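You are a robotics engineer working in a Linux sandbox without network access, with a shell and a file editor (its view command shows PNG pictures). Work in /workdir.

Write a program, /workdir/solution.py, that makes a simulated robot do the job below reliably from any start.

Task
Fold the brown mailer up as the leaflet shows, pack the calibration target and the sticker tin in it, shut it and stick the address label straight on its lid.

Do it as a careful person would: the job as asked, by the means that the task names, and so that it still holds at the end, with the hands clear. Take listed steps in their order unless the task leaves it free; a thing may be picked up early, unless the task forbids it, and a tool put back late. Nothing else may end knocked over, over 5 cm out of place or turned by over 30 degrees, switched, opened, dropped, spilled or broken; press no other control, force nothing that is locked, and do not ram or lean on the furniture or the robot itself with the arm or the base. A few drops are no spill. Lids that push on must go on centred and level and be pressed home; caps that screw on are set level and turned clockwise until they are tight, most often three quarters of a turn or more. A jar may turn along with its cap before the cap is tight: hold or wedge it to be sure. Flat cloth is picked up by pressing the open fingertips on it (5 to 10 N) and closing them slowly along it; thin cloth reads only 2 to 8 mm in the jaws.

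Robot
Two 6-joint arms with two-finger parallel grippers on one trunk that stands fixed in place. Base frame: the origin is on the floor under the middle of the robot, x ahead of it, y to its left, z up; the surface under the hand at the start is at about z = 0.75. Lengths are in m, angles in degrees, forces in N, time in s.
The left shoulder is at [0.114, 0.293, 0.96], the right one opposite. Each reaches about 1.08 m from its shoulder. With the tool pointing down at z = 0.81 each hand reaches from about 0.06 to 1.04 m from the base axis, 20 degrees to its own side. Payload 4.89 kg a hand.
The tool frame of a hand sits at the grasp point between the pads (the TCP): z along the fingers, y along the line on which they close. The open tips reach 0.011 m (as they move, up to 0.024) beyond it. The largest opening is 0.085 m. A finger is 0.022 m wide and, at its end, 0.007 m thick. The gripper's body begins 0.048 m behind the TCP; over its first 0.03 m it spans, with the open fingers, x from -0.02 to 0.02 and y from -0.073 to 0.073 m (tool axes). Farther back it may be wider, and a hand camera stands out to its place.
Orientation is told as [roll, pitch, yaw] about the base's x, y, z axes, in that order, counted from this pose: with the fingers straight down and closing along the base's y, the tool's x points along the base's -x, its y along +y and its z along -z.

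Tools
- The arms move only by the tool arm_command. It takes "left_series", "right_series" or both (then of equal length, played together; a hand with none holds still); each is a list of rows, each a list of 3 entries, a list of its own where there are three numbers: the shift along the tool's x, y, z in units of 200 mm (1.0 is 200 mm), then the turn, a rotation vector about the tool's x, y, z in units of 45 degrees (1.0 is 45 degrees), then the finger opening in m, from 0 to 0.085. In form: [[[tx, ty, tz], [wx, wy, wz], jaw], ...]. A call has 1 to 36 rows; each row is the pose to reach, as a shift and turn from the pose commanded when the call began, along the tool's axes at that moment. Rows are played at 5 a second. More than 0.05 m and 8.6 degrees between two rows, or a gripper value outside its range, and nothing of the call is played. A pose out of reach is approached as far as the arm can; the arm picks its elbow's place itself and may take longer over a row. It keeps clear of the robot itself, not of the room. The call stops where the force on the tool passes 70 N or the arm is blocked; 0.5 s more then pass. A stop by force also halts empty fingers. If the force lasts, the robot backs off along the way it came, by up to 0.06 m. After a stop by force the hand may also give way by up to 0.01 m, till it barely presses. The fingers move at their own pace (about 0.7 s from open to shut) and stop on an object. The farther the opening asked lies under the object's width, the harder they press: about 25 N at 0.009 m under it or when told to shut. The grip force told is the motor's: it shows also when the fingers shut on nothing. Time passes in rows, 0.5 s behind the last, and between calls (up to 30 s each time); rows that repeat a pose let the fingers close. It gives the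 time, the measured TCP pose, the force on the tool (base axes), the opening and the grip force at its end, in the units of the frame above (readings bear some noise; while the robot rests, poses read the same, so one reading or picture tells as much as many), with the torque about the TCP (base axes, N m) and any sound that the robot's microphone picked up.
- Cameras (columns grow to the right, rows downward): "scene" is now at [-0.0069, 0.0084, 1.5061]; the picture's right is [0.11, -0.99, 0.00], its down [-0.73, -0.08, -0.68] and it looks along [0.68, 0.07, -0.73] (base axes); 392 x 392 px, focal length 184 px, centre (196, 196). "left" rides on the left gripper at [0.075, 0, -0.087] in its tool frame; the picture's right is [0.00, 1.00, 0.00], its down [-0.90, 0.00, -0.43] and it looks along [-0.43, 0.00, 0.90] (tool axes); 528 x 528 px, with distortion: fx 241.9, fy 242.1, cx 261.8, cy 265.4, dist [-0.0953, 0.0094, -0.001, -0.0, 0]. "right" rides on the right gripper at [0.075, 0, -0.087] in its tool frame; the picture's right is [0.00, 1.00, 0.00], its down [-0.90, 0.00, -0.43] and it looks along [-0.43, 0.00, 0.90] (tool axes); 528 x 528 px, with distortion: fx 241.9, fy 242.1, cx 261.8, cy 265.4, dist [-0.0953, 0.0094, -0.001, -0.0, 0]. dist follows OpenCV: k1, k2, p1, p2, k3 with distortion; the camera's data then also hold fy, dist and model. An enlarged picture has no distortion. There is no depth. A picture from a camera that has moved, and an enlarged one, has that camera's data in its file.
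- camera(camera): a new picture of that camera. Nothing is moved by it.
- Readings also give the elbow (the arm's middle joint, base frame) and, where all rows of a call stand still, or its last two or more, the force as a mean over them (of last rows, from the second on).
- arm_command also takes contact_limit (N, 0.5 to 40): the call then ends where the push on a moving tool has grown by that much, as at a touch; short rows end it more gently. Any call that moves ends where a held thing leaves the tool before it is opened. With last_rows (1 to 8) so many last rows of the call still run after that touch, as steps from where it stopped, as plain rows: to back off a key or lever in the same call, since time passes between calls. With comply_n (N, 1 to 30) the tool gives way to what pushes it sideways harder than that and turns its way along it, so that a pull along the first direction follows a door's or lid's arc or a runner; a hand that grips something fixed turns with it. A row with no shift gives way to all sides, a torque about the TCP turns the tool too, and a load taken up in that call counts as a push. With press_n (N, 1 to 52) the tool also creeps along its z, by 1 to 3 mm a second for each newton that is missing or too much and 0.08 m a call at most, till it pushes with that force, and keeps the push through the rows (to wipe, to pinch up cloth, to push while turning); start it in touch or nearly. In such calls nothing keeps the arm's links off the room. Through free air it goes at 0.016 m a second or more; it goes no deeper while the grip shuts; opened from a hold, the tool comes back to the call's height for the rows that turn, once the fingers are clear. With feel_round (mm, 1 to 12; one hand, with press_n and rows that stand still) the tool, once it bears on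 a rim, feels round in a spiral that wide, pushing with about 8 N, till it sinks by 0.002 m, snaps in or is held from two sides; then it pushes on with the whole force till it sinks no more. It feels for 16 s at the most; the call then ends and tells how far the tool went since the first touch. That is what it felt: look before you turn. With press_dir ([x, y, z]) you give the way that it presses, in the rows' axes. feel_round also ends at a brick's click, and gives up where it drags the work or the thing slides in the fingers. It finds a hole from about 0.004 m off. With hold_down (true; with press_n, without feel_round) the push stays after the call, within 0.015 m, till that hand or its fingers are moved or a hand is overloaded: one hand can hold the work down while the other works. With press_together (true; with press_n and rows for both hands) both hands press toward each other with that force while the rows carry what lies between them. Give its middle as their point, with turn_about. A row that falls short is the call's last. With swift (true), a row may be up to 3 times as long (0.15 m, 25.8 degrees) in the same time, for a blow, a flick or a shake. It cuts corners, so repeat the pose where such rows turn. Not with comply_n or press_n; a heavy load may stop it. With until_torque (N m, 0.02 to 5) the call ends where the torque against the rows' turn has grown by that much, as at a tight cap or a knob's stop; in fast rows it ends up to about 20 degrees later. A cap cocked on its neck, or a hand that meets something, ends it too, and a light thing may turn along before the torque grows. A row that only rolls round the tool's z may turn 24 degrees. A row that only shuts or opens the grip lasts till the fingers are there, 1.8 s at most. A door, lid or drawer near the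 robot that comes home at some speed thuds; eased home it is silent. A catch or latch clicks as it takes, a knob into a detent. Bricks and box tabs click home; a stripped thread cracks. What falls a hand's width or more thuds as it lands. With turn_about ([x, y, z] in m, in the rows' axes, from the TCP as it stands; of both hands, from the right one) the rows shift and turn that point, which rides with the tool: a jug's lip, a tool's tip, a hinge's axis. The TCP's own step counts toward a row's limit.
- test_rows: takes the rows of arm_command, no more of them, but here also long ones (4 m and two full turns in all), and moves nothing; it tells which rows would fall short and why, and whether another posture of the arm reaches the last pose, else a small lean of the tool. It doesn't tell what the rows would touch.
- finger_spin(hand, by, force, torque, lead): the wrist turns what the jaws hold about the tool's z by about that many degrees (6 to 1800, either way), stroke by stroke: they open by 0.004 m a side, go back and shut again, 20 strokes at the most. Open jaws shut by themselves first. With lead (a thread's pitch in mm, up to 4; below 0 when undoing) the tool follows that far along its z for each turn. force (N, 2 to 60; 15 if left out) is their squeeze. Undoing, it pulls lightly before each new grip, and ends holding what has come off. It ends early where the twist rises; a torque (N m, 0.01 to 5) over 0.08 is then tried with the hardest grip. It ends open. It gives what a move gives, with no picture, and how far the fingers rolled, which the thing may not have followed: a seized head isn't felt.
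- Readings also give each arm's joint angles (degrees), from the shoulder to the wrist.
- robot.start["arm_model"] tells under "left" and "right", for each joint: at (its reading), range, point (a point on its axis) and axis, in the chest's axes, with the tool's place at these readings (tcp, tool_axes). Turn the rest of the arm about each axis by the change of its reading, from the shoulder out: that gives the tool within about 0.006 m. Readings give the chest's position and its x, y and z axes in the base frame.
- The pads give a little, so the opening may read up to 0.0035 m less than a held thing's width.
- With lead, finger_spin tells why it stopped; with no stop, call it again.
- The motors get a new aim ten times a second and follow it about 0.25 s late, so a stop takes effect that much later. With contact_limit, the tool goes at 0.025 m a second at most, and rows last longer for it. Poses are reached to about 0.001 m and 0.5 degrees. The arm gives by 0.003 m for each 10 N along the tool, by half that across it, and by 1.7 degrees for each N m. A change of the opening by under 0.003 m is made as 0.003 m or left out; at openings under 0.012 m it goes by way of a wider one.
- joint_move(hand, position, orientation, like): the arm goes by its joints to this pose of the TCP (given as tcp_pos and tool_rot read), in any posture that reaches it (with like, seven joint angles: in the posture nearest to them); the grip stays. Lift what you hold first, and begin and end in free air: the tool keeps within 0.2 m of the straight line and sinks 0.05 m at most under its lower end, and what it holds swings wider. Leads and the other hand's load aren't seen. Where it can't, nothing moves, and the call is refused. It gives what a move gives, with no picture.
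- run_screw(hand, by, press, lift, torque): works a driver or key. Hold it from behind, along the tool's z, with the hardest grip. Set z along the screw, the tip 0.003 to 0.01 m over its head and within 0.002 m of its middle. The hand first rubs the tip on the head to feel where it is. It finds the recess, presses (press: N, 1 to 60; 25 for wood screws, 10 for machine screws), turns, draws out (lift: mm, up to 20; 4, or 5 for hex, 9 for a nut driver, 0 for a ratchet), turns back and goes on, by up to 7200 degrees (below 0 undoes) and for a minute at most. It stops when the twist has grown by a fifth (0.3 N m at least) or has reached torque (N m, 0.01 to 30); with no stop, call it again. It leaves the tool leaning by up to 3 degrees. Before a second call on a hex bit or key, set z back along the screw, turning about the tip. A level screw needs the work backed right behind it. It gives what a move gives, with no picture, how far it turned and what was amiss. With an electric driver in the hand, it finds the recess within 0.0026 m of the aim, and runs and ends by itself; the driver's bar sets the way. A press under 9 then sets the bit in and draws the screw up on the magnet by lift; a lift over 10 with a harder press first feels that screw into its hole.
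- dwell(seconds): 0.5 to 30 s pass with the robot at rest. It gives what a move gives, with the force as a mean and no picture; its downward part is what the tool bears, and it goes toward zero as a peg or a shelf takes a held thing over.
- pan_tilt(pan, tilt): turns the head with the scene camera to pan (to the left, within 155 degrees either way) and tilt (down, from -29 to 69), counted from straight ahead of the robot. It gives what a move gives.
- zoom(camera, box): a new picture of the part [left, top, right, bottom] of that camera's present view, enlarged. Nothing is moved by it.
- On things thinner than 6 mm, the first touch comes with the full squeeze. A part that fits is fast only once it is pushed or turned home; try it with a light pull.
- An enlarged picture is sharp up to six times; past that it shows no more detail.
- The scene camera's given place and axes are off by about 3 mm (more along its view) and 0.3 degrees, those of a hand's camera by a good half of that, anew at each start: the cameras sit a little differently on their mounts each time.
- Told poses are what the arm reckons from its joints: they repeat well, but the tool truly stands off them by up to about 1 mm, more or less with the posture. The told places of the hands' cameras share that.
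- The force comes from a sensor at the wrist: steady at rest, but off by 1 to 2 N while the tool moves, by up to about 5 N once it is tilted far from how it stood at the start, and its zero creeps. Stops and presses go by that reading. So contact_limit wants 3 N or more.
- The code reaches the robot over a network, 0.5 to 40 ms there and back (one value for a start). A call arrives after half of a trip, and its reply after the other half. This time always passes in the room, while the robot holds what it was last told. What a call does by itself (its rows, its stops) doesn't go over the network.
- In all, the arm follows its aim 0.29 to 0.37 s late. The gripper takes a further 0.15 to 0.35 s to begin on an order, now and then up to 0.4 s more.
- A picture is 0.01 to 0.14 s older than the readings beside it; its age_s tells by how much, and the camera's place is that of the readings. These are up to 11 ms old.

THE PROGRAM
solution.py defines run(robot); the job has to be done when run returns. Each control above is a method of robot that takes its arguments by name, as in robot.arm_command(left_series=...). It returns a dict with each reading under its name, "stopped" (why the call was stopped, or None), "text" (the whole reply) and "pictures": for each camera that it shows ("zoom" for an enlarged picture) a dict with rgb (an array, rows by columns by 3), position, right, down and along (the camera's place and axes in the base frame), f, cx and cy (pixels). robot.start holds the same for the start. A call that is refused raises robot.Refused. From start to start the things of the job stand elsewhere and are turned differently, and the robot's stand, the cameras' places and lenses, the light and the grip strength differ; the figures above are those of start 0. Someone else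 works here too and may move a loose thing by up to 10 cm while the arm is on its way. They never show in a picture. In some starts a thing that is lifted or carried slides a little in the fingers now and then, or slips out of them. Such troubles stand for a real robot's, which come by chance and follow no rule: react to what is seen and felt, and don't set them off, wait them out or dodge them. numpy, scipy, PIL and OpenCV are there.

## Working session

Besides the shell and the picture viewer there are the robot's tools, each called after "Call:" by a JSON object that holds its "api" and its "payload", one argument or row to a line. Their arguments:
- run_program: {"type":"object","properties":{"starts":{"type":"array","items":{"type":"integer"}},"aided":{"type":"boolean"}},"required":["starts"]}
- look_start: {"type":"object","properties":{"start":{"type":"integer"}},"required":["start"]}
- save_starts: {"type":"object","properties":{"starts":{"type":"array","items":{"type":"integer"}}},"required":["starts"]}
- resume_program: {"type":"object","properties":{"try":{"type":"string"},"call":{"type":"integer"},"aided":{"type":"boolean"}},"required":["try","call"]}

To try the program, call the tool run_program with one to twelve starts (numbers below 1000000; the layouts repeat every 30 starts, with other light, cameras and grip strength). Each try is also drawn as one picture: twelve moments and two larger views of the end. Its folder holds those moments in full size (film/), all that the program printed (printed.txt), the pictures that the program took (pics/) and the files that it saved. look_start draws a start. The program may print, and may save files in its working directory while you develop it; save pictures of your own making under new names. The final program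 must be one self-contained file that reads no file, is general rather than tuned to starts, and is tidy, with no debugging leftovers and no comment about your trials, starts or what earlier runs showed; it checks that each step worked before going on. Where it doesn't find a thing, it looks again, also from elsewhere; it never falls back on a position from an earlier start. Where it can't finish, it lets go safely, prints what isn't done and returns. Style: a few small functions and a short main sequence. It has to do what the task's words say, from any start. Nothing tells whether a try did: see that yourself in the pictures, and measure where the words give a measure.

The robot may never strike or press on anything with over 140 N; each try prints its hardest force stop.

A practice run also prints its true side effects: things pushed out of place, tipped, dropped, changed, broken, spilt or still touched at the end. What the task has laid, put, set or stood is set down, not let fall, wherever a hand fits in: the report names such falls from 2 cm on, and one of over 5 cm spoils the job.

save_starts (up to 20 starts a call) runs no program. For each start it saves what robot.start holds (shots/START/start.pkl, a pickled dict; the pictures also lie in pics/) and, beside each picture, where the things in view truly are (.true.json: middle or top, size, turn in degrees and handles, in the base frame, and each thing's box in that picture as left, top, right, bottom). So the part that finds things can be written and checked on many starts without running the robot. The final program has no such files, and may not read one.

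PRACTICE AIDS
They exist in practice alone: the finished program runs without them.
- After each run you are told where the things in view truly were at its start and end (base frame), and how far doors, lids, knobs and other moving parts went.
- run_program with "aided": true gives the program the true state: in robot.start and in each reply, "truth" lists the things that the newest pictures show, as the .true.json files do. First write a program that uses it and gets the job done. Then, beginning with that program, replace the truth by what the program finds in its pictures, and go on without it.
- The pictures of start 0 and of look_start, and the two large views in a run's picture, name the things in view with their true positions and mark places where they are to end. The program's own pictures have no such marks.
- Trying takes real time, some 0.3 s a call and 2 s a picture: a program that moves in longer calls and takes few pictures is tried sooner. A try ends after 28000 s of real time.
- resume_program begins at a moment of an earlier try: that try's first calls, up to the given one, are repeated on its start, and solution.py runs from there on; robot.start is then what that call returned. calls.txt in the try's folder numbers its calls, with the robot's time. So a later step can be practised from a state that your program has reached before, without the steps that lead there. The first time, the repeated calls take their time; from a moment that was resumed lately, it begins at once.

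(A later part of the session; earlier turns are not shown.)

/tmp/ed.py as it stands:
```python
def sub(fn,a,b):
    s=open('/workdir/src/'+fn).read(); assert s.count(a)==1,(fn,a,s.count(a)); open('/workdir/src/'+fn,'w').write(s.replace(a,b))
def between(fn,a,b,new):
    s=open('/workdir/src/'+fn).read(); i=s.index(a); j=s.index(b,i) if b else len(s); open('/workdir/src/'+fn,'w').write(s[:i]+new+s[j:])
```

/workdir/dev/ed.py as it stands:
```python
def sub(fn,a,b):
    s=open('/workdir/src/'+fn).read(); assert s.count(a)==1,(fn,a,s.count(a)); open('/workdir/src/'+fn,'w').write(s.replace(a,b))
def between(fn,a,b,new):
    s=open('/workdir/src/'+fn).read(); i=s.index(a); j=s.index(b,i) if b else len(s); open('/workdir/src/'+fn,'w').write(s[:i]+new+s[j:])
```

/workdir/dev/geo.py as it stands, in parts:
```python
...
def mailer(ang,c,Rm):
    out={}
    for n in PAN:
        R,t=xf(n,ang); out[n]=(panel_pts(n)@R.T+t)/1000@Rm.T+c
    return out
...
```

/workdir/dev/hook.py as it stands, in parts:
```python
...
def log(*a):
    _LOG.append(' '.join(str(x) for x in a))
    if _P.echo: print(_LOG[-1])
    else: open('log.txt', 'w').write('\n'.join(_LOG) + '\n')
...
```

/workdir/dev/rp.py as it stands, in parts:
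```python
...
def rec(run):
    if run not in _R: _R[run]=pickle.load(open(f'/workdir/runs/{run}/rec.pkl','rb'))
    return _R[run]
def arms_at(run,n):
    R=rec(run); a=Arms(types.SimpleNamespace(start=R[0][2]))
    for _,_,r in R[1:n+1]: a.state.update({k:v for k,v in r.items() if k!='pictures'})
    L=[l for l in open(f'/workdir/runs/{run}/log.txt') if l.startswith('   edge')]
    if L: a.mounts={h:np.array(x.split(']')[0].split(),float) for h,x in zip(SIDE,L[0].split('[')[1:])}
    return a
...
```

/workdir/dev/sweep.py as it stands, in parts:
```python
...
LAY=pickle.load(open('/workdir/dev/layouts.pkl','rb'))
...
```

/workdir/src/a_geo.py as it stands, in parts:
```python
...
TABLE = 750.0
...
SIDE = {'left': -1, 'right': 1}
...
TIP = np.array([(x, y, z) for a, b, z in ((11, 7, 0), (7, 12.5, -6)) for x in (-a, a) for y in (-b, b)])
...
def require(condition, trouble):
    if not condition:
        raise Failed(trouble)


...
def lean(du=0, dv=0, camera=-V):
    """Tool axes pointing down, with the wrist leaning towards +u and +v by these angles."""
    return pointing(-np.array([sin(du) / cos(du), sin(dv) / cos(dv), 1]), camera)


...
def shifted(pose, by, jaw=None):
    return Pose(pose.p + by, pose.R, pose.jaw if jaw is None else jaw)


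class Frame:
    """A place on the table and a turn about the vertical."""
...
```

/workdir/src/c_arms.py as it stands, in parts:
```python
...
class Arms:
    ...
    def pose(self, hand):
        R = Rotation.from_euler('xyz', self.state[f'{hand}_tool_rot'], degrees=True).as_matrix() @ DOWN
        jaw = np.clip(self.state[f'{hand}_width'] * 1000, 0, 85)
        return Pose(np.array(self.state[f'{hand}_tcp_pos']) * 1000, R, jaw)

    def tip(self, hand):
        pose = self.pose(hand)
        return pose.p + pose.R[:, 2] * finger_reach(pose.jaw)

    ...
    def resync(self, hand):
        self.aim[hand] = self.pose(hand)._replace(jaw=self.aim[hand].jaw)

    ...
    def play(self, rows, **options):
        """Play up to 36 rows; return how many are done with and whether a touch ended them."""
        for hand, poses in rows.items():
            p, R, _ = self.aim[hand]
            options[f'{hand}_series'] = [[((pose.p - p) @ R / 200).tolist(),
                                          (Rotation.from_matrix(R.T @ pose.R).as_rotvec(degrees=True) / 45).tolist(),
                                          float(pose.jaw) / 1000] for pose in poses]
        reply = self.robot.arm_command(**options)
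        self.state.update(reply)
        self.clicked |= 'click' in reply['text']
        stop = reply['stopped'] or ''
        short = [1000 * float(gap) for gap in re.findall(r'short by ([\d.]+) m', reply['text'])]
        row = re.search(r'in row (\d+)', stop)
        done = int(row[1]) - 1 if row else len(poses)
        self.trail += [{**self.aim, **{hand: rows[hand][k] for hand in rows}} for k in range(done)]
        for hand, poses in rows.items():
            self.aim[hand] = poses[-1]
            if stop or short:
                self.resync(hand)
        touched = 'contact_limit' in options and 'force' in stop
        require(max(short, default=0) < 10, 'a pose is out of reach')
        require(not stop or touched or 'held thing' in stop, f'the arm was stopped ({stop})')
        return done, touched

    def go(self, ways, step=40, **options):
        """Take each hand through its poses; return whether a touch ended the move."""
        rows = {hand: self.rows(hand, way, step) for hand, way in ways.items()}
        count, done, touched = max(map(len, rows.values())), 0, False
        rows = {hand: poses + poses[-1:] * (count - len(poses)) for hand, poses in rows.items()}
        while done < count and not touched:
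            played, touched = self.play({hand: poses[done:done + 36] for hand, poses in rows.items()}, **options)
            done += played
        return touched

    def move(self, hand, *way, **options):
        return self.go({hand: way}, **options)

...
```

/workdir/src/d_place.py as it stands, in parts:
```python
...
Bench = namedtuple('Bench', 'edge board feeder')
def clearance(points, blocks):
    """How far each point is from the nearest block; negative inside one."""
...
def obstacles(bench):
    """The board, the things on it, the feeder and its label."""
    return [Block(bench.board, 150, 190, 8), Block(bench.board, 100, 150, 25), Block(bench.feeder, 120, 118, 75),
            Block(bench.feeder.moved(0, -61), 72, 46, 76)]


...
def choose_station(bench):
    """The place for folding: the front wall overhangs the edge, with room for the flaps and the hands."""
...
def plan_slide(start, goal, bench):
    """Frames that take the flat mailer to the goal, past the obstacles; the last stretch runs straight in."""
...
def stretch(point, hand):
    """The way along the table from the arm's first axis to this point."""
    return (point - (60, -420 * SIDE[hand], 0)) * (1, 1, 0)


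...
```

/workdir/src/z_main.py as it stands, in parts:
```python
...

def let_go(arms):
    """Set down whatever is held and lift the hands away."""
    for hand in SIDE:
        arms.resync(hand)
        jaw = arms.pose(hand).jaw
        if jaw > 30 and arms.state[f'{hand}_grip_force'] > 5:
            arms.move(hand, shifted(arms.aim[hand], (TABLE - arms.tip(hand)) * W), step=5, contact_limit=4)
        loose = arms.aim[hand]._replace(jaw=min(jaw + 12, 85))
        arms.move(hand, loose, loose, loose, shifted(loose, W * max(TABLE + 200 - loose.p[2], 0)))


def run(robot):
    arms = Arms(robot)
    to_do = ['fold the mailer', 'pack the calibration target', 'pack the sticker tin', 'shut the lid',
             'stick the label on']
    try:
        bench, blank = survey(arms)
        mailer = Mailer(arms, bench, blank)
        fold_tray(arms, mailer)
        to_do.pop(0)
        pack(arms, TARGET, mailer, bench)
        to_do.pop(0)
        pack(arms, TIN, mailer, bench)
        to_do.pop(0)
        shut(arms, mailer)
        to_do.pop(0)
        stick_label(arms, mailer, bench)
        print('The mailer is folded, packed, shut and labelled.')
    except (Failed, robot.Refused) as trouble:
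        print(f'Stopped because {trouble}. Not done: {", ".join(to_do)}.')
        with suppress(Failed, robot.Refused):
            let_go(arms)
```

```bash
cd /workdir && python3 - <<'E'
import sys; sys.path.insert(0,'/workdir/dev')
from rp import *
run='064_start29'
for n in (12,13,14,15,16):
    name,kw,r=rec(run)[n]; A=arms_at(run,n); po=A.pose('right'); wr=po.p-242*po.R[:,2]-(60,-420,960)
    print(n,name,po.p.round(),np.hypot(*wr[:2]).round(),np.linalg.norm(wr).round(),r.get('right_joint angles'),[l for l in r['text'].split('\n') if 'reach' in l])
E
```

```text
12 camera [ 717.    9. 1005.] 735.0 786.0 None []
13 arm_command [847.  24. 927.] 901.0 924.0 [22.7, 74.0, 0.0, 3.3, 78.9, 96.7, -61.9] ['right hand out of reach, approached as far as the arm can: row 12 (row 12: joint 3 at its end (1 is at the shoulder); short by 0.015 m and 8.0 degrees)']
14 arm_command [849.  23. 917.] 903.0 925.0 [22.7, 75.6, 0.0, 1.2, 78.2, 97.0, -64.4] ['right hand out of reach, approached as far as the arm can: row 1 (row 1: joint 3 at its end (1 is at the shoulder); short by 0.02 m and 5.0 degrees)']
15 arm_command [849.  23. 917.] 903.0 925.0 [22.7, 75.7, 0.0, 1.2, 78.2, 97.0, -64.4] []
16 arm_command [848.  23. 927.] 901.0 925.0 [22.7, 74.9, 0.0, 1.2, 77.8, 96.9, -64.4] ['right hand out of reach, approached as far as the arm can: row 4 (row 4: joint 3 at its end (1 is at the shoulder); short by 0.023 m and 0.0 degrees)']
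```

```bash
cd /workdir && python3 - <<'E'
import sys; sys.path.insert(0,'dev')
from ed import *
between('d_place.py','def stretch(point, hand):','def slide_blank','''def stretch(pose, hand):
    """The way from the shoulder to the wrist; it can't be longer than 920 mm."""
    return pose.p - 242 * pose.R[:, 2] - (60, -420 * SIDE[hand], 960)


def cage_pose(f, hand, cage, gap, w):
    """A fingertip in the corner between an ear and a side flap; two opposite corners cage the mailer.

    The wrist leans over the card, the more so the harder the corner is to reach.
    """
    swap, diagonal = cage
    corner, tilt = SIDE[hand] * swap * (U + diagonal * V), 7
    for _ in range(30):
        R = lean(*(-corner * tilt)[:2], -SIDE[hand] * diagonal * corner * tilt)
        du, dv, dw = (TIP[:4] @ R.T).max(axis=0)
        pose = f.pose(corner * (131.6 + du + gap, 51.5 + dv + gap, 0) + W * (w + dw), R)
        arm = stretch(pose, hand) @ f.R
        if np.linalg.norm(arm) < 900:
            break
        tilt = np.clip(tilt + corner * arm / 900, 1, 30)
    return pose


def cage_span(way, cage, bench):
    """For how many frames of the way this cage keeps the arms uncrossed and the fingers clear; and how near it lies."""
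    poses = [{hand: cage_pose(f, hand, cage, 8, 0) for hand in SIDE} for f in way]
    tips = np.array([[pair[hand].p * (1, 1, 0) + TABLE * W for hand in SIDE] for pair in poses])
    reach = np.array([max(np.linalg.norm(stretch(pair[hand], hand)) for hand in SIDE) for pair in poses])
    board, _, *feeder = obstacles(bench)
    fine = ((tips[:, 0, 1] - tips[:, 1, 1] > 90) & (reach < 900)
            & (clearance(tips, [board]) > 22).all(axis=1) & (clearance(tips, feeder) > 55).all(axis=1))
    return np.argmin([*fine, False]), -reach[0]


''')
E
cat > /tmp/cmp.py <<'E'
import sys; sys.path.insert(0,'/workdir/dev')
import sweep,time
from sweep import *
O={}
for f in sorted(glob.glob('/workdir/keep/src_v5/[a-z]_*.py')): exec(open(f).read(),O)
for s,d in LAY.items():
    b=Bench(Frame(d['edge'],0,-90),Frame(*d['board']),Frame(*d['feeder'])); st=choose_station(b); f=Frame(*d['mailer']); way=plan_slide(f,st,b)
    C=[(a,c) for a in (-1,1) for c in (-1,1)]; t=time.time()
    n=max((*cage_span(way,c,b),c) for c in C); t=time.time()-t; o=max((*O['cage_span'](way,c,b),c) for c in C)
    L=[[np.degrees(np.arccos(-cage_pose(f,h,n[2],8,w).R[2,2])).round() for w in (0,70,130)] for h in SIDE]
    print(s,len(way),'new',n[0],round(n[1]),n[2],'old',o[0],round(o[1]),o[2],'' if n[2]==o[2] else 'DIFF',np.array(L).tolist(),'%.2fs'%t)
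E
python3 /tmp/cmp.py
```

```text
0 25 new 25 -725 (1, -1) old 25 -621 (1, 1) DIFF [[10.0, 10.0, 10.0], [10.0, 10.0, 10.0]] 0.03s
1 33 new 33 -832 (1, -1) old 33 -744 (1, -1)  [[10.0, 10.0, 10.0], [10.0, 10.0, 10.0]] 0.03s
2 21 new 21 -855 (1, -1) old 21 -785 (1, -1)  [[10.0, 10.0, 10.0], [10.0, 10.0, 10.0]] 0.01s
3 14 new 14 -648 (1, -1) old 14 -520 (1, -1)  [[10.0, 10.0, 10.0], [10.0, 10.0, 10.0]] 0.01s
4 18 new 18 -686 (1, -1) old 18 -591 (1, 1) DIFF [[10.0, 10.0, 10.0], [10.0, 10.0, 10.0]] 0.01s
5 26 new 26 -750 (1, 1) old 26 -661 (1, 1)  [[10.0, 10.0, 10.0], [10.0, 10.0, 10.0]] 0.01s
6 17 new 17 -589 (1, 1) old 17 -500 (1, 1)  [[10.0, 10.0, 10.0], [10.0, 10.0, 10.0]] 0.01s
7 31 new 31 -779 (1, 1) old 31 -727 (1, 1)  [[10.0, 10.0, 10.0], [10.0, 10.0, 10.0]] 0.04s
8 19 new 19 -644 (1, -1) old 19 -535 (1, -1)  [[10.0, 10.0, 10.0], [10.0, 10.0, 10.0]] 0.01s
9 16 new 16 -618 (1, -1) old 16 -499 (1, -1)  [[10.0, 10.0, 10.0], [10.0, 10.0, 10.0]] 0.01s
10 17 new 17 -798 (1, 1) old 17 -671 (1, 1)  [[10.0, 10.0, 10.0], [10.0, 10.0, 10.0]] 0.01s
11 22 new 22 -695 (1, 1) old 22 -624 (1, 1)  [[10.0, 10.0, 10.0], [10.0, 10.0, 10.0]] 0.01s
12 26 new 26 -714 (1, 1) old 26 -573 (1, 1)  [[10.0, 10.0, 10.0], [10.0, 10.0, 10.0]] 0.02s
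13 28 new 28 -706 (1, 1) old 28 -622 (1, 1)  [[10.0, 10.0, 10.0], [10.0, 10.0, 10.0]] 0.02s
14 46 new 18 -723 (-1, 1) old 18 -629 (-1, 1)  [[10.0, 10.0, 10.0], [10.0, 10.0, 10.0]] 0.07s
15 19 new 19 -730 (1, 1) old 19 -606 (1, 1)  [[10.0, 10.0, 10.0], [10.0, 10.0, 10.0]] 0.01s
16 34 new 34 -868 (1, 1) old 34 -785 (1, 1)  [[10.0, 10.0, 10.0], [10.0, 10.0, 10.0]] 0.02s
17 17 new 17 -663 (1, -1) old 17 -534 (1, -1)  [[10.0, 10.0, 10.0], [10.0, 10.0, 10.0]] 0.01s
18 23 new 23 -809 (1, -1) old 23 -682 (1, -1)  [[10.0, 10.0, 10.0], [10.0, 10.0, 10.0]] 0.02s
19 21 new 21 -742 (1, -1) old 21 -608 (1, -1)  [[10.0, 10.0, 10.0], [10.0, 10.0, 10.0]] 0.01s
20 19 new 19 -681 (1, -1) old 19 -608 (1, 1) DIFF [[10.0, 10.0, 10.0], [10.0, 10.0, 10.0]] 0.01s
21 22 new 22 -718 (1, -1) old 22 -644 (1, 1) DIFF [[10.0, 10.0, 10.0], [10.0, 10.0, 10.0]] 0.01s
22 23 new 23 -700 (1, 1) old 23 -593 (1, 1)  [[10.0, 10.0, 10.0], [10.0, 10.0, 10.0]] 0.02s
23 22 new 22 -653 (1, -1) old 22 -533 (1, -1)  [[10.0, 10.0, 10.0], [10.0, 10.0, 10.0]] 0.02s
24 27 new 27 -743 (1, 1) old 27 -603 (1, 1)  [[10.0, 10.0, 10.0], [10.0, 10.0, 10.0]] 0.02s
25 22 new 22 -629 (1, 1) old 22 -513 (1, 1)  [[10.0, 10.0, 10.0], [10.0, 10.0, 10.0]] 0.02s
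26 18 new 18 -685 (1, -1) old 18 -566 (1, -1)  [[10.0, 10.0, 10.0], [10.0, 10.0, 10.0]] 0.02s
27 31 new 31 -868 (1, -1) old 31 -770 (1, -1)  [[10.0, 10.0, 10.0], [10.0, 10.0, 10.0]] 0.03s
28 18 new 18 -735 (1, 1) old 18 -622 (1, 1)  [[10.0, 10.0, 10.0], [10.0, 10.0, 10.0]] 0.02s
29 41 new 11 -899 (-1, -1) old 3 -836 (-1, -1)  [[10.0, 10.0, 10.0], [20.0, 22.0, 22.0]] 0.16s
```

```bash
cd /workdir && python3 - <<'E'
import sys; sys.path.insert(0,'/workdir/dev')
from rp import *
import glob,os
run='064_start29'
for n in (13,14):
    name,kw,r=rec(run)[n]; print(len(kw['right_series']), r['stopped']); print(r['text'][:600]); print('--')
E
grep -l "out of reach" runs/*/log.txt | tr '\n' ' '
```

```text
16 None
time_s: 18.0
left_tcp_pos: [0.6883, 0.2919, 0.9193]
left_tool_rot: [-0.5, -10.4, 92.4]
left_wrist_force: [-1.1, 0.6, 0.9]
left_ft_torque: [-0.11, -0.16, -0.02]
left_width: 0.0
left_grip_force: 29.5
left_joint angles: [3.4, 26.5, 0.0, 91.1, 117.1, 100.4, 95.8]
left_elbow: [0.2489, 0.4021, 1.3402]
right_tcp_pos: [0.8472, 0.024, 0.9267]
right_tool_rot: [-4.6, 5.1, 84.3]
right_wrist_force: [0.1, -1.0, 0.5]
right_ft_torque: [0.15, 0.04, 0.03]
right_width: 0.0
right_grip_force: 33.1
right_joint angles: [22.7, 74.0, 0.0, 3.3, 78.9, 96.7, -61.9]
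right_elbow: [0.4339, -0.2561, 1.0771]
right hand out of
--
19 None
time_s: 18.9
left_tcp_pos: [0.686, 0.291, 0.882]
left_tool_rot: [-0.1, -9.9, 99.8]
left_wrist_force: [-0.3, 0.3, 0.8]
left_ft_torque: [-0.06, -0.04, 0.01]
left_width: 0.0
left_grip_force: 29.7
left_joint angles: [3.3, 29.3, 0.0, 92.5, 119.6, 99.7, 103.3]
left_elbow: [0.2671, 0.4009, 1.331]
right_tcp_pos: [0.8494, 0.0234, 0.917]
right_tool_rot: [-4.3, 5.7, 86.8]
right_wrist_force: [0.4, 0.0, 0.7]
right_ft_torque: [0.04, 0.06, 0.02]
right_width: 0.0
right_grip_force: 32.4
right_joint angles: [22.7, 75.6, 0.0, 1.2, 78.2, 97.0, -64.4]
right_elbow: [0.437, -0.2549, 1.0651]
right hand out of reach, 
--
runs/010_start6/log.txt runs/017_start4/log.txt runs/028_start4/log.txt runs/039_start11/log.txt runs/050_start5/log.txt runs/059_start71/log.txt runs/064_start29/log.txt 
```

```bash
cd /workdir && python3 - <<'E'
import sys; sys.path.insert(0,'/workdir/dev')
from rp import *
import glob,os
for run in ('039_start11','050_start5','059_start71','064_start29'):
    R=rec(run)
    for n,(name,kw,r) in enumerate(R):
        if 'out of reach' in r.get('text',''):
            L=r['text'].split('\n'); i=[k for k,l in enumerate(L) if 'out of reach' in l][0]
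            print(run,n,{k:len(v) for k,v in kw.items() if k.endswith('series')},r['stopped'],round(r['time_s']-R[n-1][2].get('time_s',0),1),L[i:i+3])
E
```

```text
039_start11 85 {'left_series': 10, 'right_series': 10} None 108.4 ["right hand out of reach, approached as far as the arm can: row 9 (row 9: the arm would meet the robot's body; short by 0.011 m and 0.0 degrees)", "left joints allow a turn about the tool's z of: [190.0, -150.0]", "right joints allow a turn about the tool's z of: [110.0, 0.0]"]
050_start5 187 {'left_series': 11} None 361.5 ['left hand out of reach, approached as far as the arm can: row 9 (row 9: the arm would meet the other arm; short by 0.016 m and 4.0 degrees)', 'right_tcp_pos: [0.5739, -0.1217, 1.1043]', 'right_tool_rot: [0.1, -0.1, 0.2]']
050_start5 189 {'left_series': 6} None 2.0 ['left hand out of reach, approached as far as the arm can: row 4 (row 4: the arm would meet the other arm; short by 0.026 m and 0.0 degrees)', 'right_tcp_pos: [0.5741, -0.1217, 1.1041]', 'right_tool_rot: [0.1, -0.1, 0.2]']
059_start71 25 {'left_series': 10, 'right_series': 10} None 40.2 ["right hand out of reach, approached as far as the arm can: row 10 (row 10: the arm would meet the robot's body; short by 0.003 m and 0.0 degrees)", "left joints allow a turn about the tool's z of: [190.0, -150.0]", "right joints allow a turn about the tool's z of: [110.0, 0.0]"]
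064_start29 13 {'left_series': 16, 'right_series': 16} None 18.0 ['right hand out of reach, approached as far as the arm can: row 12 (row 12: joint 3 at its end (1 is at the shoulder); short by 0.015 m and 8.0 degrees)', "left joints allow a turn about the tool's z of: [270.0, -80.0]", "right joints allow a turn about the tool's z of: [230.0, -110.0]"]
064_start29 14 {'left_series': 19, 'right_series': 19} None 0.9 ['right hand out of reach, approached as far as the arm can: row 1 (row 1: joint 3 at its end (1 is at the shoulder); short by 0.02 m and 5.0 degrees)', "left joints allow a turn about the tool's z of: [270.0, -70.0]", "right joints allow a turn about the tool's z of: [240.0, -110.0]"]
064_start29 16 {'right_series': 4} None 1.9 ['right hand out of reach, approached as far as the arm can: row 4 (row 4: joint 3 at its end (1 is at the shoulder); short by 0.023 m and 0.0 degrees)', "right joints allow a turn about the tool's z of: [240.0, -110.0]", 'chest position: [-0.0, -0.0002, 0.9599]']
```

```bash
cd /workdir && python3 - <<'E'
import sys; sys.path.insert(0,'dev')
from ed import *
between('c_arms.py',"        stop = reply['stopped'] or ''","    def move(self, hand",'''        stop = reply['stopped'] or ''
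        short = re.findall(r'as the arm can: row (\\d+).*?short by ([\\d.]+) m', reply['text'])
        ends = [int(row) - 1 for row in re.findall(r'in row (\\d+)', stop) + [row for row, _ in short]]
        done = min(ends, default=len(poses))
        self.trail += [{**self.aim, **{hand: rows[hand][k] for hand in rows}} for k in range(done)]
        for hand, poses in rows.items():
            self.aim[hand] = poses[min(done, len(poses) - 1)]
            if stop or short:
                self.resync(hand)
        touched = 'contact_limit' in options and 'force' in stop
        require(all(float(gap) < 0.01 for _, gap in short), 'a pose is out of reach')
        require(not stop or touched or 'held thing' in stop, f'the arm was stopped ({stop})')
        return done + bool(short), touched

    def go(self, ways, step=40, **options):
        """Take each hand through its poses; return whether a touch ended the move."""
        touched = False
        while any(ways.values()) and not touched:
            rows = {hand: self.rows(hand, way, step) for hand, way in ways.items()}
            count = max(map(len, rows.values()))
            rows = {hand: poses + poses[-1:] * (count - len(poses)) for hand, poses in rows.items()}
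            done, touched = self.play({hand: poses[:36] for hand, poses in rows.items()}, **options)
            ways = {hand: poses[done:] for hand, poses in rows.items()}
        return touched

''')
between('z_main.py','def let_go(arms):','def run(robot)','''def let_go(arms, hand):
    """Set down whatever is held and lift the hand away."""
    arms.resync(hand)
    jaw = arms.pose(hand).jaw
    if jaw > 30 and arms.state[f'{hand}_grip_force'] > 5:
        arms.move(hand, shifted(arms.aim[hand], (TABLE - arms.tip(hand)) * W), step=5, contact_limit=4)
    loose = arms.aim[hand]._replace(jaw=min(jaw + 12, 85))
    arms.move(hand, loose, loose, loose, shifted(loose, W * max(TABLE + 200 - loose.p[2], 0)))


''')
sub('z_main.py','''        with suppress(Failed, robot.Refused):
            let_go(arms)''','''        for hand in SIDE:
            with suppress(Failed, robot.Refused):
                let_go(arms, hand)''')
E
git diff --stat 2>/dev/null; grep -n "stopped\|#[0-9]* .*in row" runs/06[2]_*/log.txt | head -20; python3 - <<'E'
import sys,glob,re,collections; sys.path.insert(0,'/workdir/dev')
import pickle
C=collections.Counter()
for f in sorted(glob.glob('/workdir/runs/0[3-6]*/log.txt')):
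    for l in open(f):
        m=re.match(r'   #\d+ ([a-z].*)',l)
        if m and not re.match('mailer|feeder|label|calib|sticker|inside|lid h',m[1]): C[re.sub(r'[-\d.]+','N',m[1])[:90]]+=1
for k,v in C.most_common(20): print(v,k)
E
```

```text
runs/062_start101/log.txt:10:   #27 stopped in row 3 (left hand): the force on the tool changed by as much
runs/062_start101/log.txt:13:   #39 stopped in row 3 (left hand): the force on the tool changed by as much
runs/062_start101/log.txt:16:   #53 stopped in row 3 (right hand): the force on the tool changed by as muc
runs/062_start101/log.txt:30:   #108 stopped in row 2 (right hand): the held thing left the tool; the comma
runs/062_start101/log.txt:31:   #117 stopped in row 4 (right hand): the force on the tool changed by as muc heard: click
runs/062_start101/log.txt:36:   #136 stopped in row 2 (left hand): the held thing left the tool; the comman
runs/062_start101/log.txt:38:   #142 stopped in row 4 (left hand): the force on the tool changed by as much
runs/062_start101/log.txt:52:   #178 stopped in row 6 (left hand): the force on the tool changed by as much
runs/062_start101/log.txt:66:   #206 stopped in row 7 (left hand): the force on the tool changed by as much
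runs/062_start101/log.txt:78:   #249 stopped in row 13 (left hand): the force on the tool changed by as muc
runs/062_start101/log.txt:88:   #271 stopped in row 7 (left hand): the force on the tool changed by as much
runs/062_start101/log.txt:90:   #277 stopped in row 12 (left hand): the force on the tool changed by as muc
runs/062_start131/log.txt:10:   #27 stopped in row 3 (left hand): the force on the tool changed by as much
runs/062_start131/log.txt:15:   #46 stopped in row 3 (left hand): the force on the tool changed by as much
runs/062_start131/log.txt:18:   #60 stopped in row 3 (right hand): the force on the tool changed by as muc
runs/062_start131/log.txt:32:   #123 stopped in row 4 (right hand): the force on the tool changed by as muc heard: click
runs/062_start131/log.txt:37:   #141 stopped in row 2 (left hand): the held thing left the tool; the comman
runs/062_start131/log.txt:39:   #148 stopped in row 4 (left hand): the force on the tool changed by as much
runs/062_start131/log.txt:53:   #184 stopped in row 7 (left hand): the force on the tool changed by as much
runs/062_start131/log.txt:67:   #212 stopped in row 6 (left hand): the force on the tool changed by as much
371 stopped in row N (left hand): the force on the tool changed by as much
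71 stopped in row N (right hand): the force on the tool changed by as muc
71 stopped in row N (left hand): the force on the tool changed by as muc
52 stopped in row N (right hand): the force on the tool changed by as muc heard: click
44 stopped in row N (left hand): the force on the tool changed by as much heard: click
44 stopped in row N (left hand): the held thing left the tool; the comman
39 stopped in row N (right hand): the held thing left the tool; the comma
26 covered N
22 stopped in row N (left hand): the force on the tool passed its limit a
2 stopped in row N (right hand): the force on the tool changed by as mu
1 stopped in row N (left hand): the force on the tool passed its limit 
1 stopped in row N (right hand): the force on the tool passed its limit
1 stopped in row N (left hand): the held thing left the tool; the comman heard: click
1 stopped in row N (right hand): the held thing left the tool; the comm
1 stopped in row N (left hand): the held thing left the tool; the comma
```

```bash
cd /workdir && sed -n 88,125p runs/063_start27/calls.txt | tr '\n' ';'; ls runs/063_start27/pics | tr '\n' ' '; cat dev/peek.py; cat dev/lockstat.py
```

```text
88 199.7 s camera;89 203.1 s arm_command;90 205.8 s arm_command;91 206.6 s arm_command;92 211.0 s arm_command;93 212.7 s arm_command;94 216.1 s arm_command;95 217.9 s arm_command;96 219.6 s arm_command;97 223.6 s arm_command;98 226.1 s arm_command;99 227.7 s arm_command;100 231.4 s arm_command;101 232.4 s arm_command;102 234.1 s arm_command;103 235.8 s arm_command;104 236.8 s arm_command;105 238.5 s arm_command;106 239.9 s arm_command;107 241.5 s arm_command;108 243.0 s arm_command;109 244.4 s arm_command;110 245.3 s arm_command;111 246.9 s arm_command;112 250.0 s arm_command;113 251.0 s dwell;114 251.0 s camera;115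 251.0 s camera;116 254.4 s arm_command;117 257.1 s arm_command;118 257.9 s arm_command;119 262.3 s arm_command;120 263.9 s arm_command;121 267.5 s arm_command;122 269.3 s arm_command;123 271.0 s arm_command;124 275.0 s arm_command;125 277.4 s arm_command;000_left.json 000_left.png 000_right.json 000_right.png 000_scene.json 000_scene.png 003_left.json 003_left.png 004_right.json 004_right.png 008_left.json 008_left.png 009_right.json 009_right.png 013_left.json 013_left.png 014_right.json 014_right.png 018_left.json 018_left.png 019_right.json 019_right.png 027_left.json 027_left.png 028_right.json 028_right.png 043_left.json 043_left.png 044_right.json 044_right.png 061_left.json 061_left.png 062_right.json 062_right.png 079_left.json 079_left.png 080_right.json 080_right.png 094_left.json 094_left.png 095_right.json 095_right.png 109_left.json 109_left.png 110_right.json 110_right.png 140_left.json 140_left.png 141_right.json 141_right.png 170_left.json 170_left.png 171_right.json 171_right.png 200_left.json 200_left.png 201_right.json 201_right.png 
def _run(robot):
    arms = Arms(robot)
    f = _tf('brown mailer'); t = _P.truth['brown mailer']
    import builtins
    builtins.print('PEEK', 'mailer', np.round(Frame(512, 60, -90).local(np.array(t['centre']) * 1000), 1), t['yaw'], t['tilt'], _folds())
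    builtins.print('PEEK', *[f'{h} {np.round(f.local(arms.tip(h)), 1)} F{np.round(arms.force(h) @ f.R, 1)} j{arms.pose(h).jaw:.1f}' for h in SIDE], robot.start['stopped'], 'click' in robot.start['text'])
    builtins.print('PEEK', {n[13:]: np.round(f.local(np.array(x['centre']) * 1000), 1).tolist() for n, x in _P.truth.items() if 'right' in n and 'wing' not in n})
    robot.camera(camera='right'); robot.camera(camera='left')
import sys; sys.path.insert(0,'/workdir/dev')
import pickle,glob,re,numpy as np
for d in sorted(sum([glob.glob(f'/workdir/runs/{p}_*') for p in sys.argv[1:]],[])):
    try: R=pickle.load(open(d+'/rec.pkl','rb'))
    except Exception: continue
    marks=[(int(m[1]),m[2]) for m in (re.match(r'#(\d+) \d+s lock_side_wall (\w+)',l) for l in open(d+'/log.txt')) if m]
    T={}; TT=[]
    for n,kw,r in R:
        t=r.get('truth') or []; T={**T,**{x['name']:x for x in (t if isinstance(t,list) else t['things'])}}; TT.append(T)
    for n0,h in marks:
        out=[]; 
        for n in range(n0+2,min(n0+22,len(R))):
            name,kw,r=R[n]
            if name!='arm_command' or h+'_series' not in kw: break
            T=TT[n]; g=lambda k:T.get(f'brown mailer {h} {k}',{}).get('now',np.nan)
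            jaw=kw[h+'_series'][-1][2]
            if jaw==0 or out:
                out.append(f"t{g('wall top'):.0f}/i{g('inner wall'):.0f} z{T['brown mailer']['centre'][2]*1000-751:.0f} F{r[h+'_wrist_force'][2]:.0f}{' CLICK' if 'click' in r['text'] else ''}")
            elif 'click' in r['text']: out.append('early CLICK')
        print(d.split('/')[-1][4:].replace('start',''),h[0],' | '.join(out[:-1]))
```

```bash
cd /workdir && python3 -c "
from PIL import Image
ims=[Image.open(f'runs/063_start27/pics/{n}.png').convert('RGB') for n in ('140_left','141_right')]
W=Image.new('RGB',(2*792,792))
for i,im in enumerate(ims): W.paste(im.resize((792,792),Image.LANCZOS),(i*792,0))
W.save('/tmp/sprung.png')"; python3 dev/lockstat.py 058 059 062 | cut -c1-200 | head -60
```

```text
30 r t79/i101 z1 F0 | t79/i101 z1 F7 | t79/i100 z1 F0 | t79/i100 z1 F0 | t89/i91 z1 F1 CLICK
30 l t70/i110 z3 F-2 | t71/i109 z1 F1 | t76/i103 z2 F0 | t77/i102 z1 F-0 | t88/i92 z1 F1 CLICK
31 r t71/i109 z2 F-2 | t71/i109 z1 F3 | t76/i103 z1 F0 | t77/i102 z1 F0 | t87/i92 z1 F1 CLICK
31 l t70/i110 z1 F1 | t70/i110 z1 F9 | t75/i104 z1 F1 | t76/i103 z1 F0 | t89/i90 z1 F3 CLICK
32 r t70/i110 z2 F-3 | t70/i110 z1 F2 | t73/i106 z1 F-0 | t74/i105 z1 F0 | t84/i95 z1 F1 CLICK
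32 l t70/i110 z2 F-2 | t71/i110 z1 F3 | t76/i103 z1 F0 | t77/i102 z1 F0 | t86/i93 z1 F1 CLICK
33 r t70/i110 z3 F-0 | t70/i110 z1 F1 | t74/i105 z1 F0 | t74/i105 z1 F1 | t83/i97 z1 F2 CLICK
33 l t70/i110 z3 F-3 | t70/i110 z1 F1 | t77/i102 z1 F-0 | t77/i102 z1 F0 | t92/i87 z1 F1 CLICK
34 r t70/i110 z3 F-2 | t71/i110 z1 F1 | t75/i104 z1 F0 | t76/i103 z1 F0 | t90/i90 z1 F1 CLICK
34 l t70/i110 z3 F-3 | t71/i109 z1 F0 | t76/i103 z1 F-0 | t76/i103 z1 F1 | t88/i91 z1 F1 CLICK
36 r t80/i100 z1 F-1 | t80/i100 z0 F7 | t80/i99 z1 F-1 CLICK | t80/i99 z1 F-0 | t89/i90 z1 F1
36 l t70/i110 z3 F-2 | t71/i109 z1 F3 | t77/i102 z2 F1 | t78/i102 z2 F1 | t89/i91 z1 F2 CLICK
40 r t80/i100 z1 F-0 CLICK | t80/i100 z1 F8 | t81/i99 z1 F0 | t81/i99 z1 F0 | t89/i90 z1 F1
40 l t70/i110 z1 F3 | t70/i110 z1 F12 | t75/i104 z1 F0 | t76/i103 z1 F1 | t86/i93 z1 F2 CLICK
43 r t71/i110 z1 F-0 | t71/i109 z1 F7 | t73/i106 z1 F-0 | t73/i106 z1 F0 | t88/i92 z1 F1 CLICK
43 l t70/i110 z2 F-2 | t71/i110 z1 F5 | t76/i103 z1 F0 | t77/i102 z1 F0 | t90/i89 z1 F1 CLICK
44 r t71/i110 z2 F-2 | t71/i109 z1 F4 | t74/i105 z1 F1 | t75/i104 z1 F1 | t85/i94 z1 F2 CLICK
44 l t70/i110 z3 F0 | t71/i109 z1 F3 | t76/i103 z2 F0 | t77/i102 z2 F1 | t84/i95 z1 F1 CLICK
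48 r t70/i110 z1 F0 | t70/i110 z0 F9 | t73/i106 z1 F0 | t74/i105 z1 F1 | t86/i94 z1 F1 CLICK
48 l t81/i100 z1 F0 CLICK | t81/i100 z1 F9 | t81/i98 z1 F1 | t81/i98 z1 F1 | t92/i88 z1 F1
35 r t71/i109 z1 F-1 | t71/i109 z1 F6 | t73/i106 z1 F-0 | t73/i106 z1 F-1 | t86/i93 z1 F0 CLICK
35 l early CLICK | t82/i99 z1 F0 | t82/i99 z0 F10 | t82/i97 z1 F0 | t82/i97 z1 F1 | t87/i92 z1 F2
37 r t71/i109 z2 F-1 | t71/i109 z1 F3 | t75/i104 z1 F1 | t76/i103 z1 F1 | t88/i92 z1 F2 CLICK
37 l t71/i109 z1 F-1 | t71/i109 z1 F9 | t75/i104 z1 F-1 | t76/i104 z1 F-0 | t84/i95 z1 F1 CLICK
38 r t70/i110 z3 F-2 | t70/i110 z2 F1 | t76/i103 z1 F0 | t76/i103 z1 F1 | t86/i93 z1 F1 CLICK
38 l t70/i110 z3 F-3 | t70/i110 z1 F1 | t76/i103 z1 F0 | t77/i102 z1 F0 | t87/i92 z1 F2 CLICK
39 r t71/i109 z3 F-3 | t71/i109 z1 F0 | t77/i102 z1 F-0 | t78/i101 z1 F-0 | t88/i92 z1 F0 CLICK
39 l t70/i110 z3 F-3 | t71/i110 z1 F-0 | t76/i103 z1 F-1 | t77/i102 z1 F-0 | t88/i91 z1 F1 CLICK
42 r t70/i110 z3 F-2 | t70/i110 z1 F0 | t74/i105 z1 F-1 | t75/i104 z1 F-0 | t86/i94 z1 F0 CLICK
42 l t70/i110 z2 F-1 | t71/i109 z1 F3 | t77/i102 z1 F0 | t78/i101 z1 F0 | t89/i90 z1 F1 CLICK
45 r t70/i110 z2 F-3 | t71/i109 z1 F1 | t74/i106 z1 F-0 | t74/i105 z1 F-0 | t86/i93 z1 F-0 CLICK
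45 l t71/i109 z3 F-3 | t72/i109 z1 F1 | t77/i102 z2 F1 | t78/i101 z2 F0 | t89/i90 z1 F2 CLICK
46 r t70/i110 z1 F-1 | t70/i110 z0 F8 | t75/i104 z1 F-0 | t75/i104 z1 F-0 | t87/i92 z1 F0 CLICK
46 l t81/i99 z1 F0 CLICK | t81/i99 z1 F8 | t81/i98 z1 F1 | t81/i98 z1 F1 | t91/i88 z1 F2
47 r t70/i110 z2 F-2 | t71/i109 z1 F4 | t74/i105 z1 F-0 | t75/i104 z1 F-1 | t84/i95 z1 F0 CLICK
47 l t71/i109 z2 F-2 | t72/i108 z1 F2 | t77/i102 z1 F0 | t78/i101 z1 F1 | t89/i90 z1 F1 CLICK
49 r t79/i102 z1 F0 | t79/i102 z0 F10 | t80/i100 z1 F-0 | t80/i100 z1 F0 | t88/i91 z0 F2 CLICK
49 l t71/i110 z1 F-0 | t71/i109 z1 F7 | t76/i103 z1 F-0 | t76/i103 z1 F0 | t88/i92 z1 F1 CLICK
71 r t71/i109 z1 F1 | t71/i109 z1 F10 | t75/i104 z1 F1 | t75/i104 z1 F1 | t89/i91 z1 F2 CLICK
71 l t78/i102 z1 F1 | t78/i102 z1 F11 | t79/i100 z1 F0 | t79/i100 z1 F0 | t89/i90 z1 F1 CLICK
101 r t70/i110 z3 F-3 | t71/i109 z1 F0 | t77/i102 z1 F-1 | t77/i102 z1 F-1 | t90/i89 z0 F1 CLICK
101 l t80/i100 z1 F-0 CLICK | t80/i100 z1 F10 | t80/i99 z1 F1 | t80/i99 z1 F0 | t89/i90 z1 F1
131 r t79/i101 z1 F0 | t79/i101 z0 F10 | t80/i100 z1 F1 | t80/i100 z1 F1 | t88/i92 z1 F1 CLICK
131 l early CLICK | t81/i99 z1 F0 | t81/i99 z1 F8 | t81/i98 z1 F-0 | t81/i98 z1 F0 | t89/i90 z1 F1
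61 r t70/i110 z2 F-2 | t70/i110 z1 F3 | t75/i104 z1 F-0 | t76/i103 z1 F1 | t86/i93 z1 F1 CLICK
61 l t80/i101 z1 F-0 | t80/i101 z1 F10 | t80/i99 z1 F-0 | t80/i99 z1 F0 | t92/i87 z1 F1 CLICK
66 r t70/i110 z1 F-0 | t70/i110 z0 F10 | t74/i105 z1 F0 | t75/i104 z1 F0 | t89/i90 z1 F1 CLICK
66 l t70/i110 z3 F-2 | t70/i110 z1 F1 | t76/i103 z1 F0 | t76/i103 z1 F-0 | t86/i93 z1 F0 CLICK
73 r t71/i109 z1 F0 | t71/i109 z1 F11 | t75/i104 z1 F0 | t76/i103 z1 F1 | t86/i93 z1 F1 CLICK
73 l t70/i110 z2 F-0 | t71/i109 z1 F4 | t76/i103 z1 F-1 | t77/i102 z1 F-0 | t90/i89 z1 F1 CLICK
```

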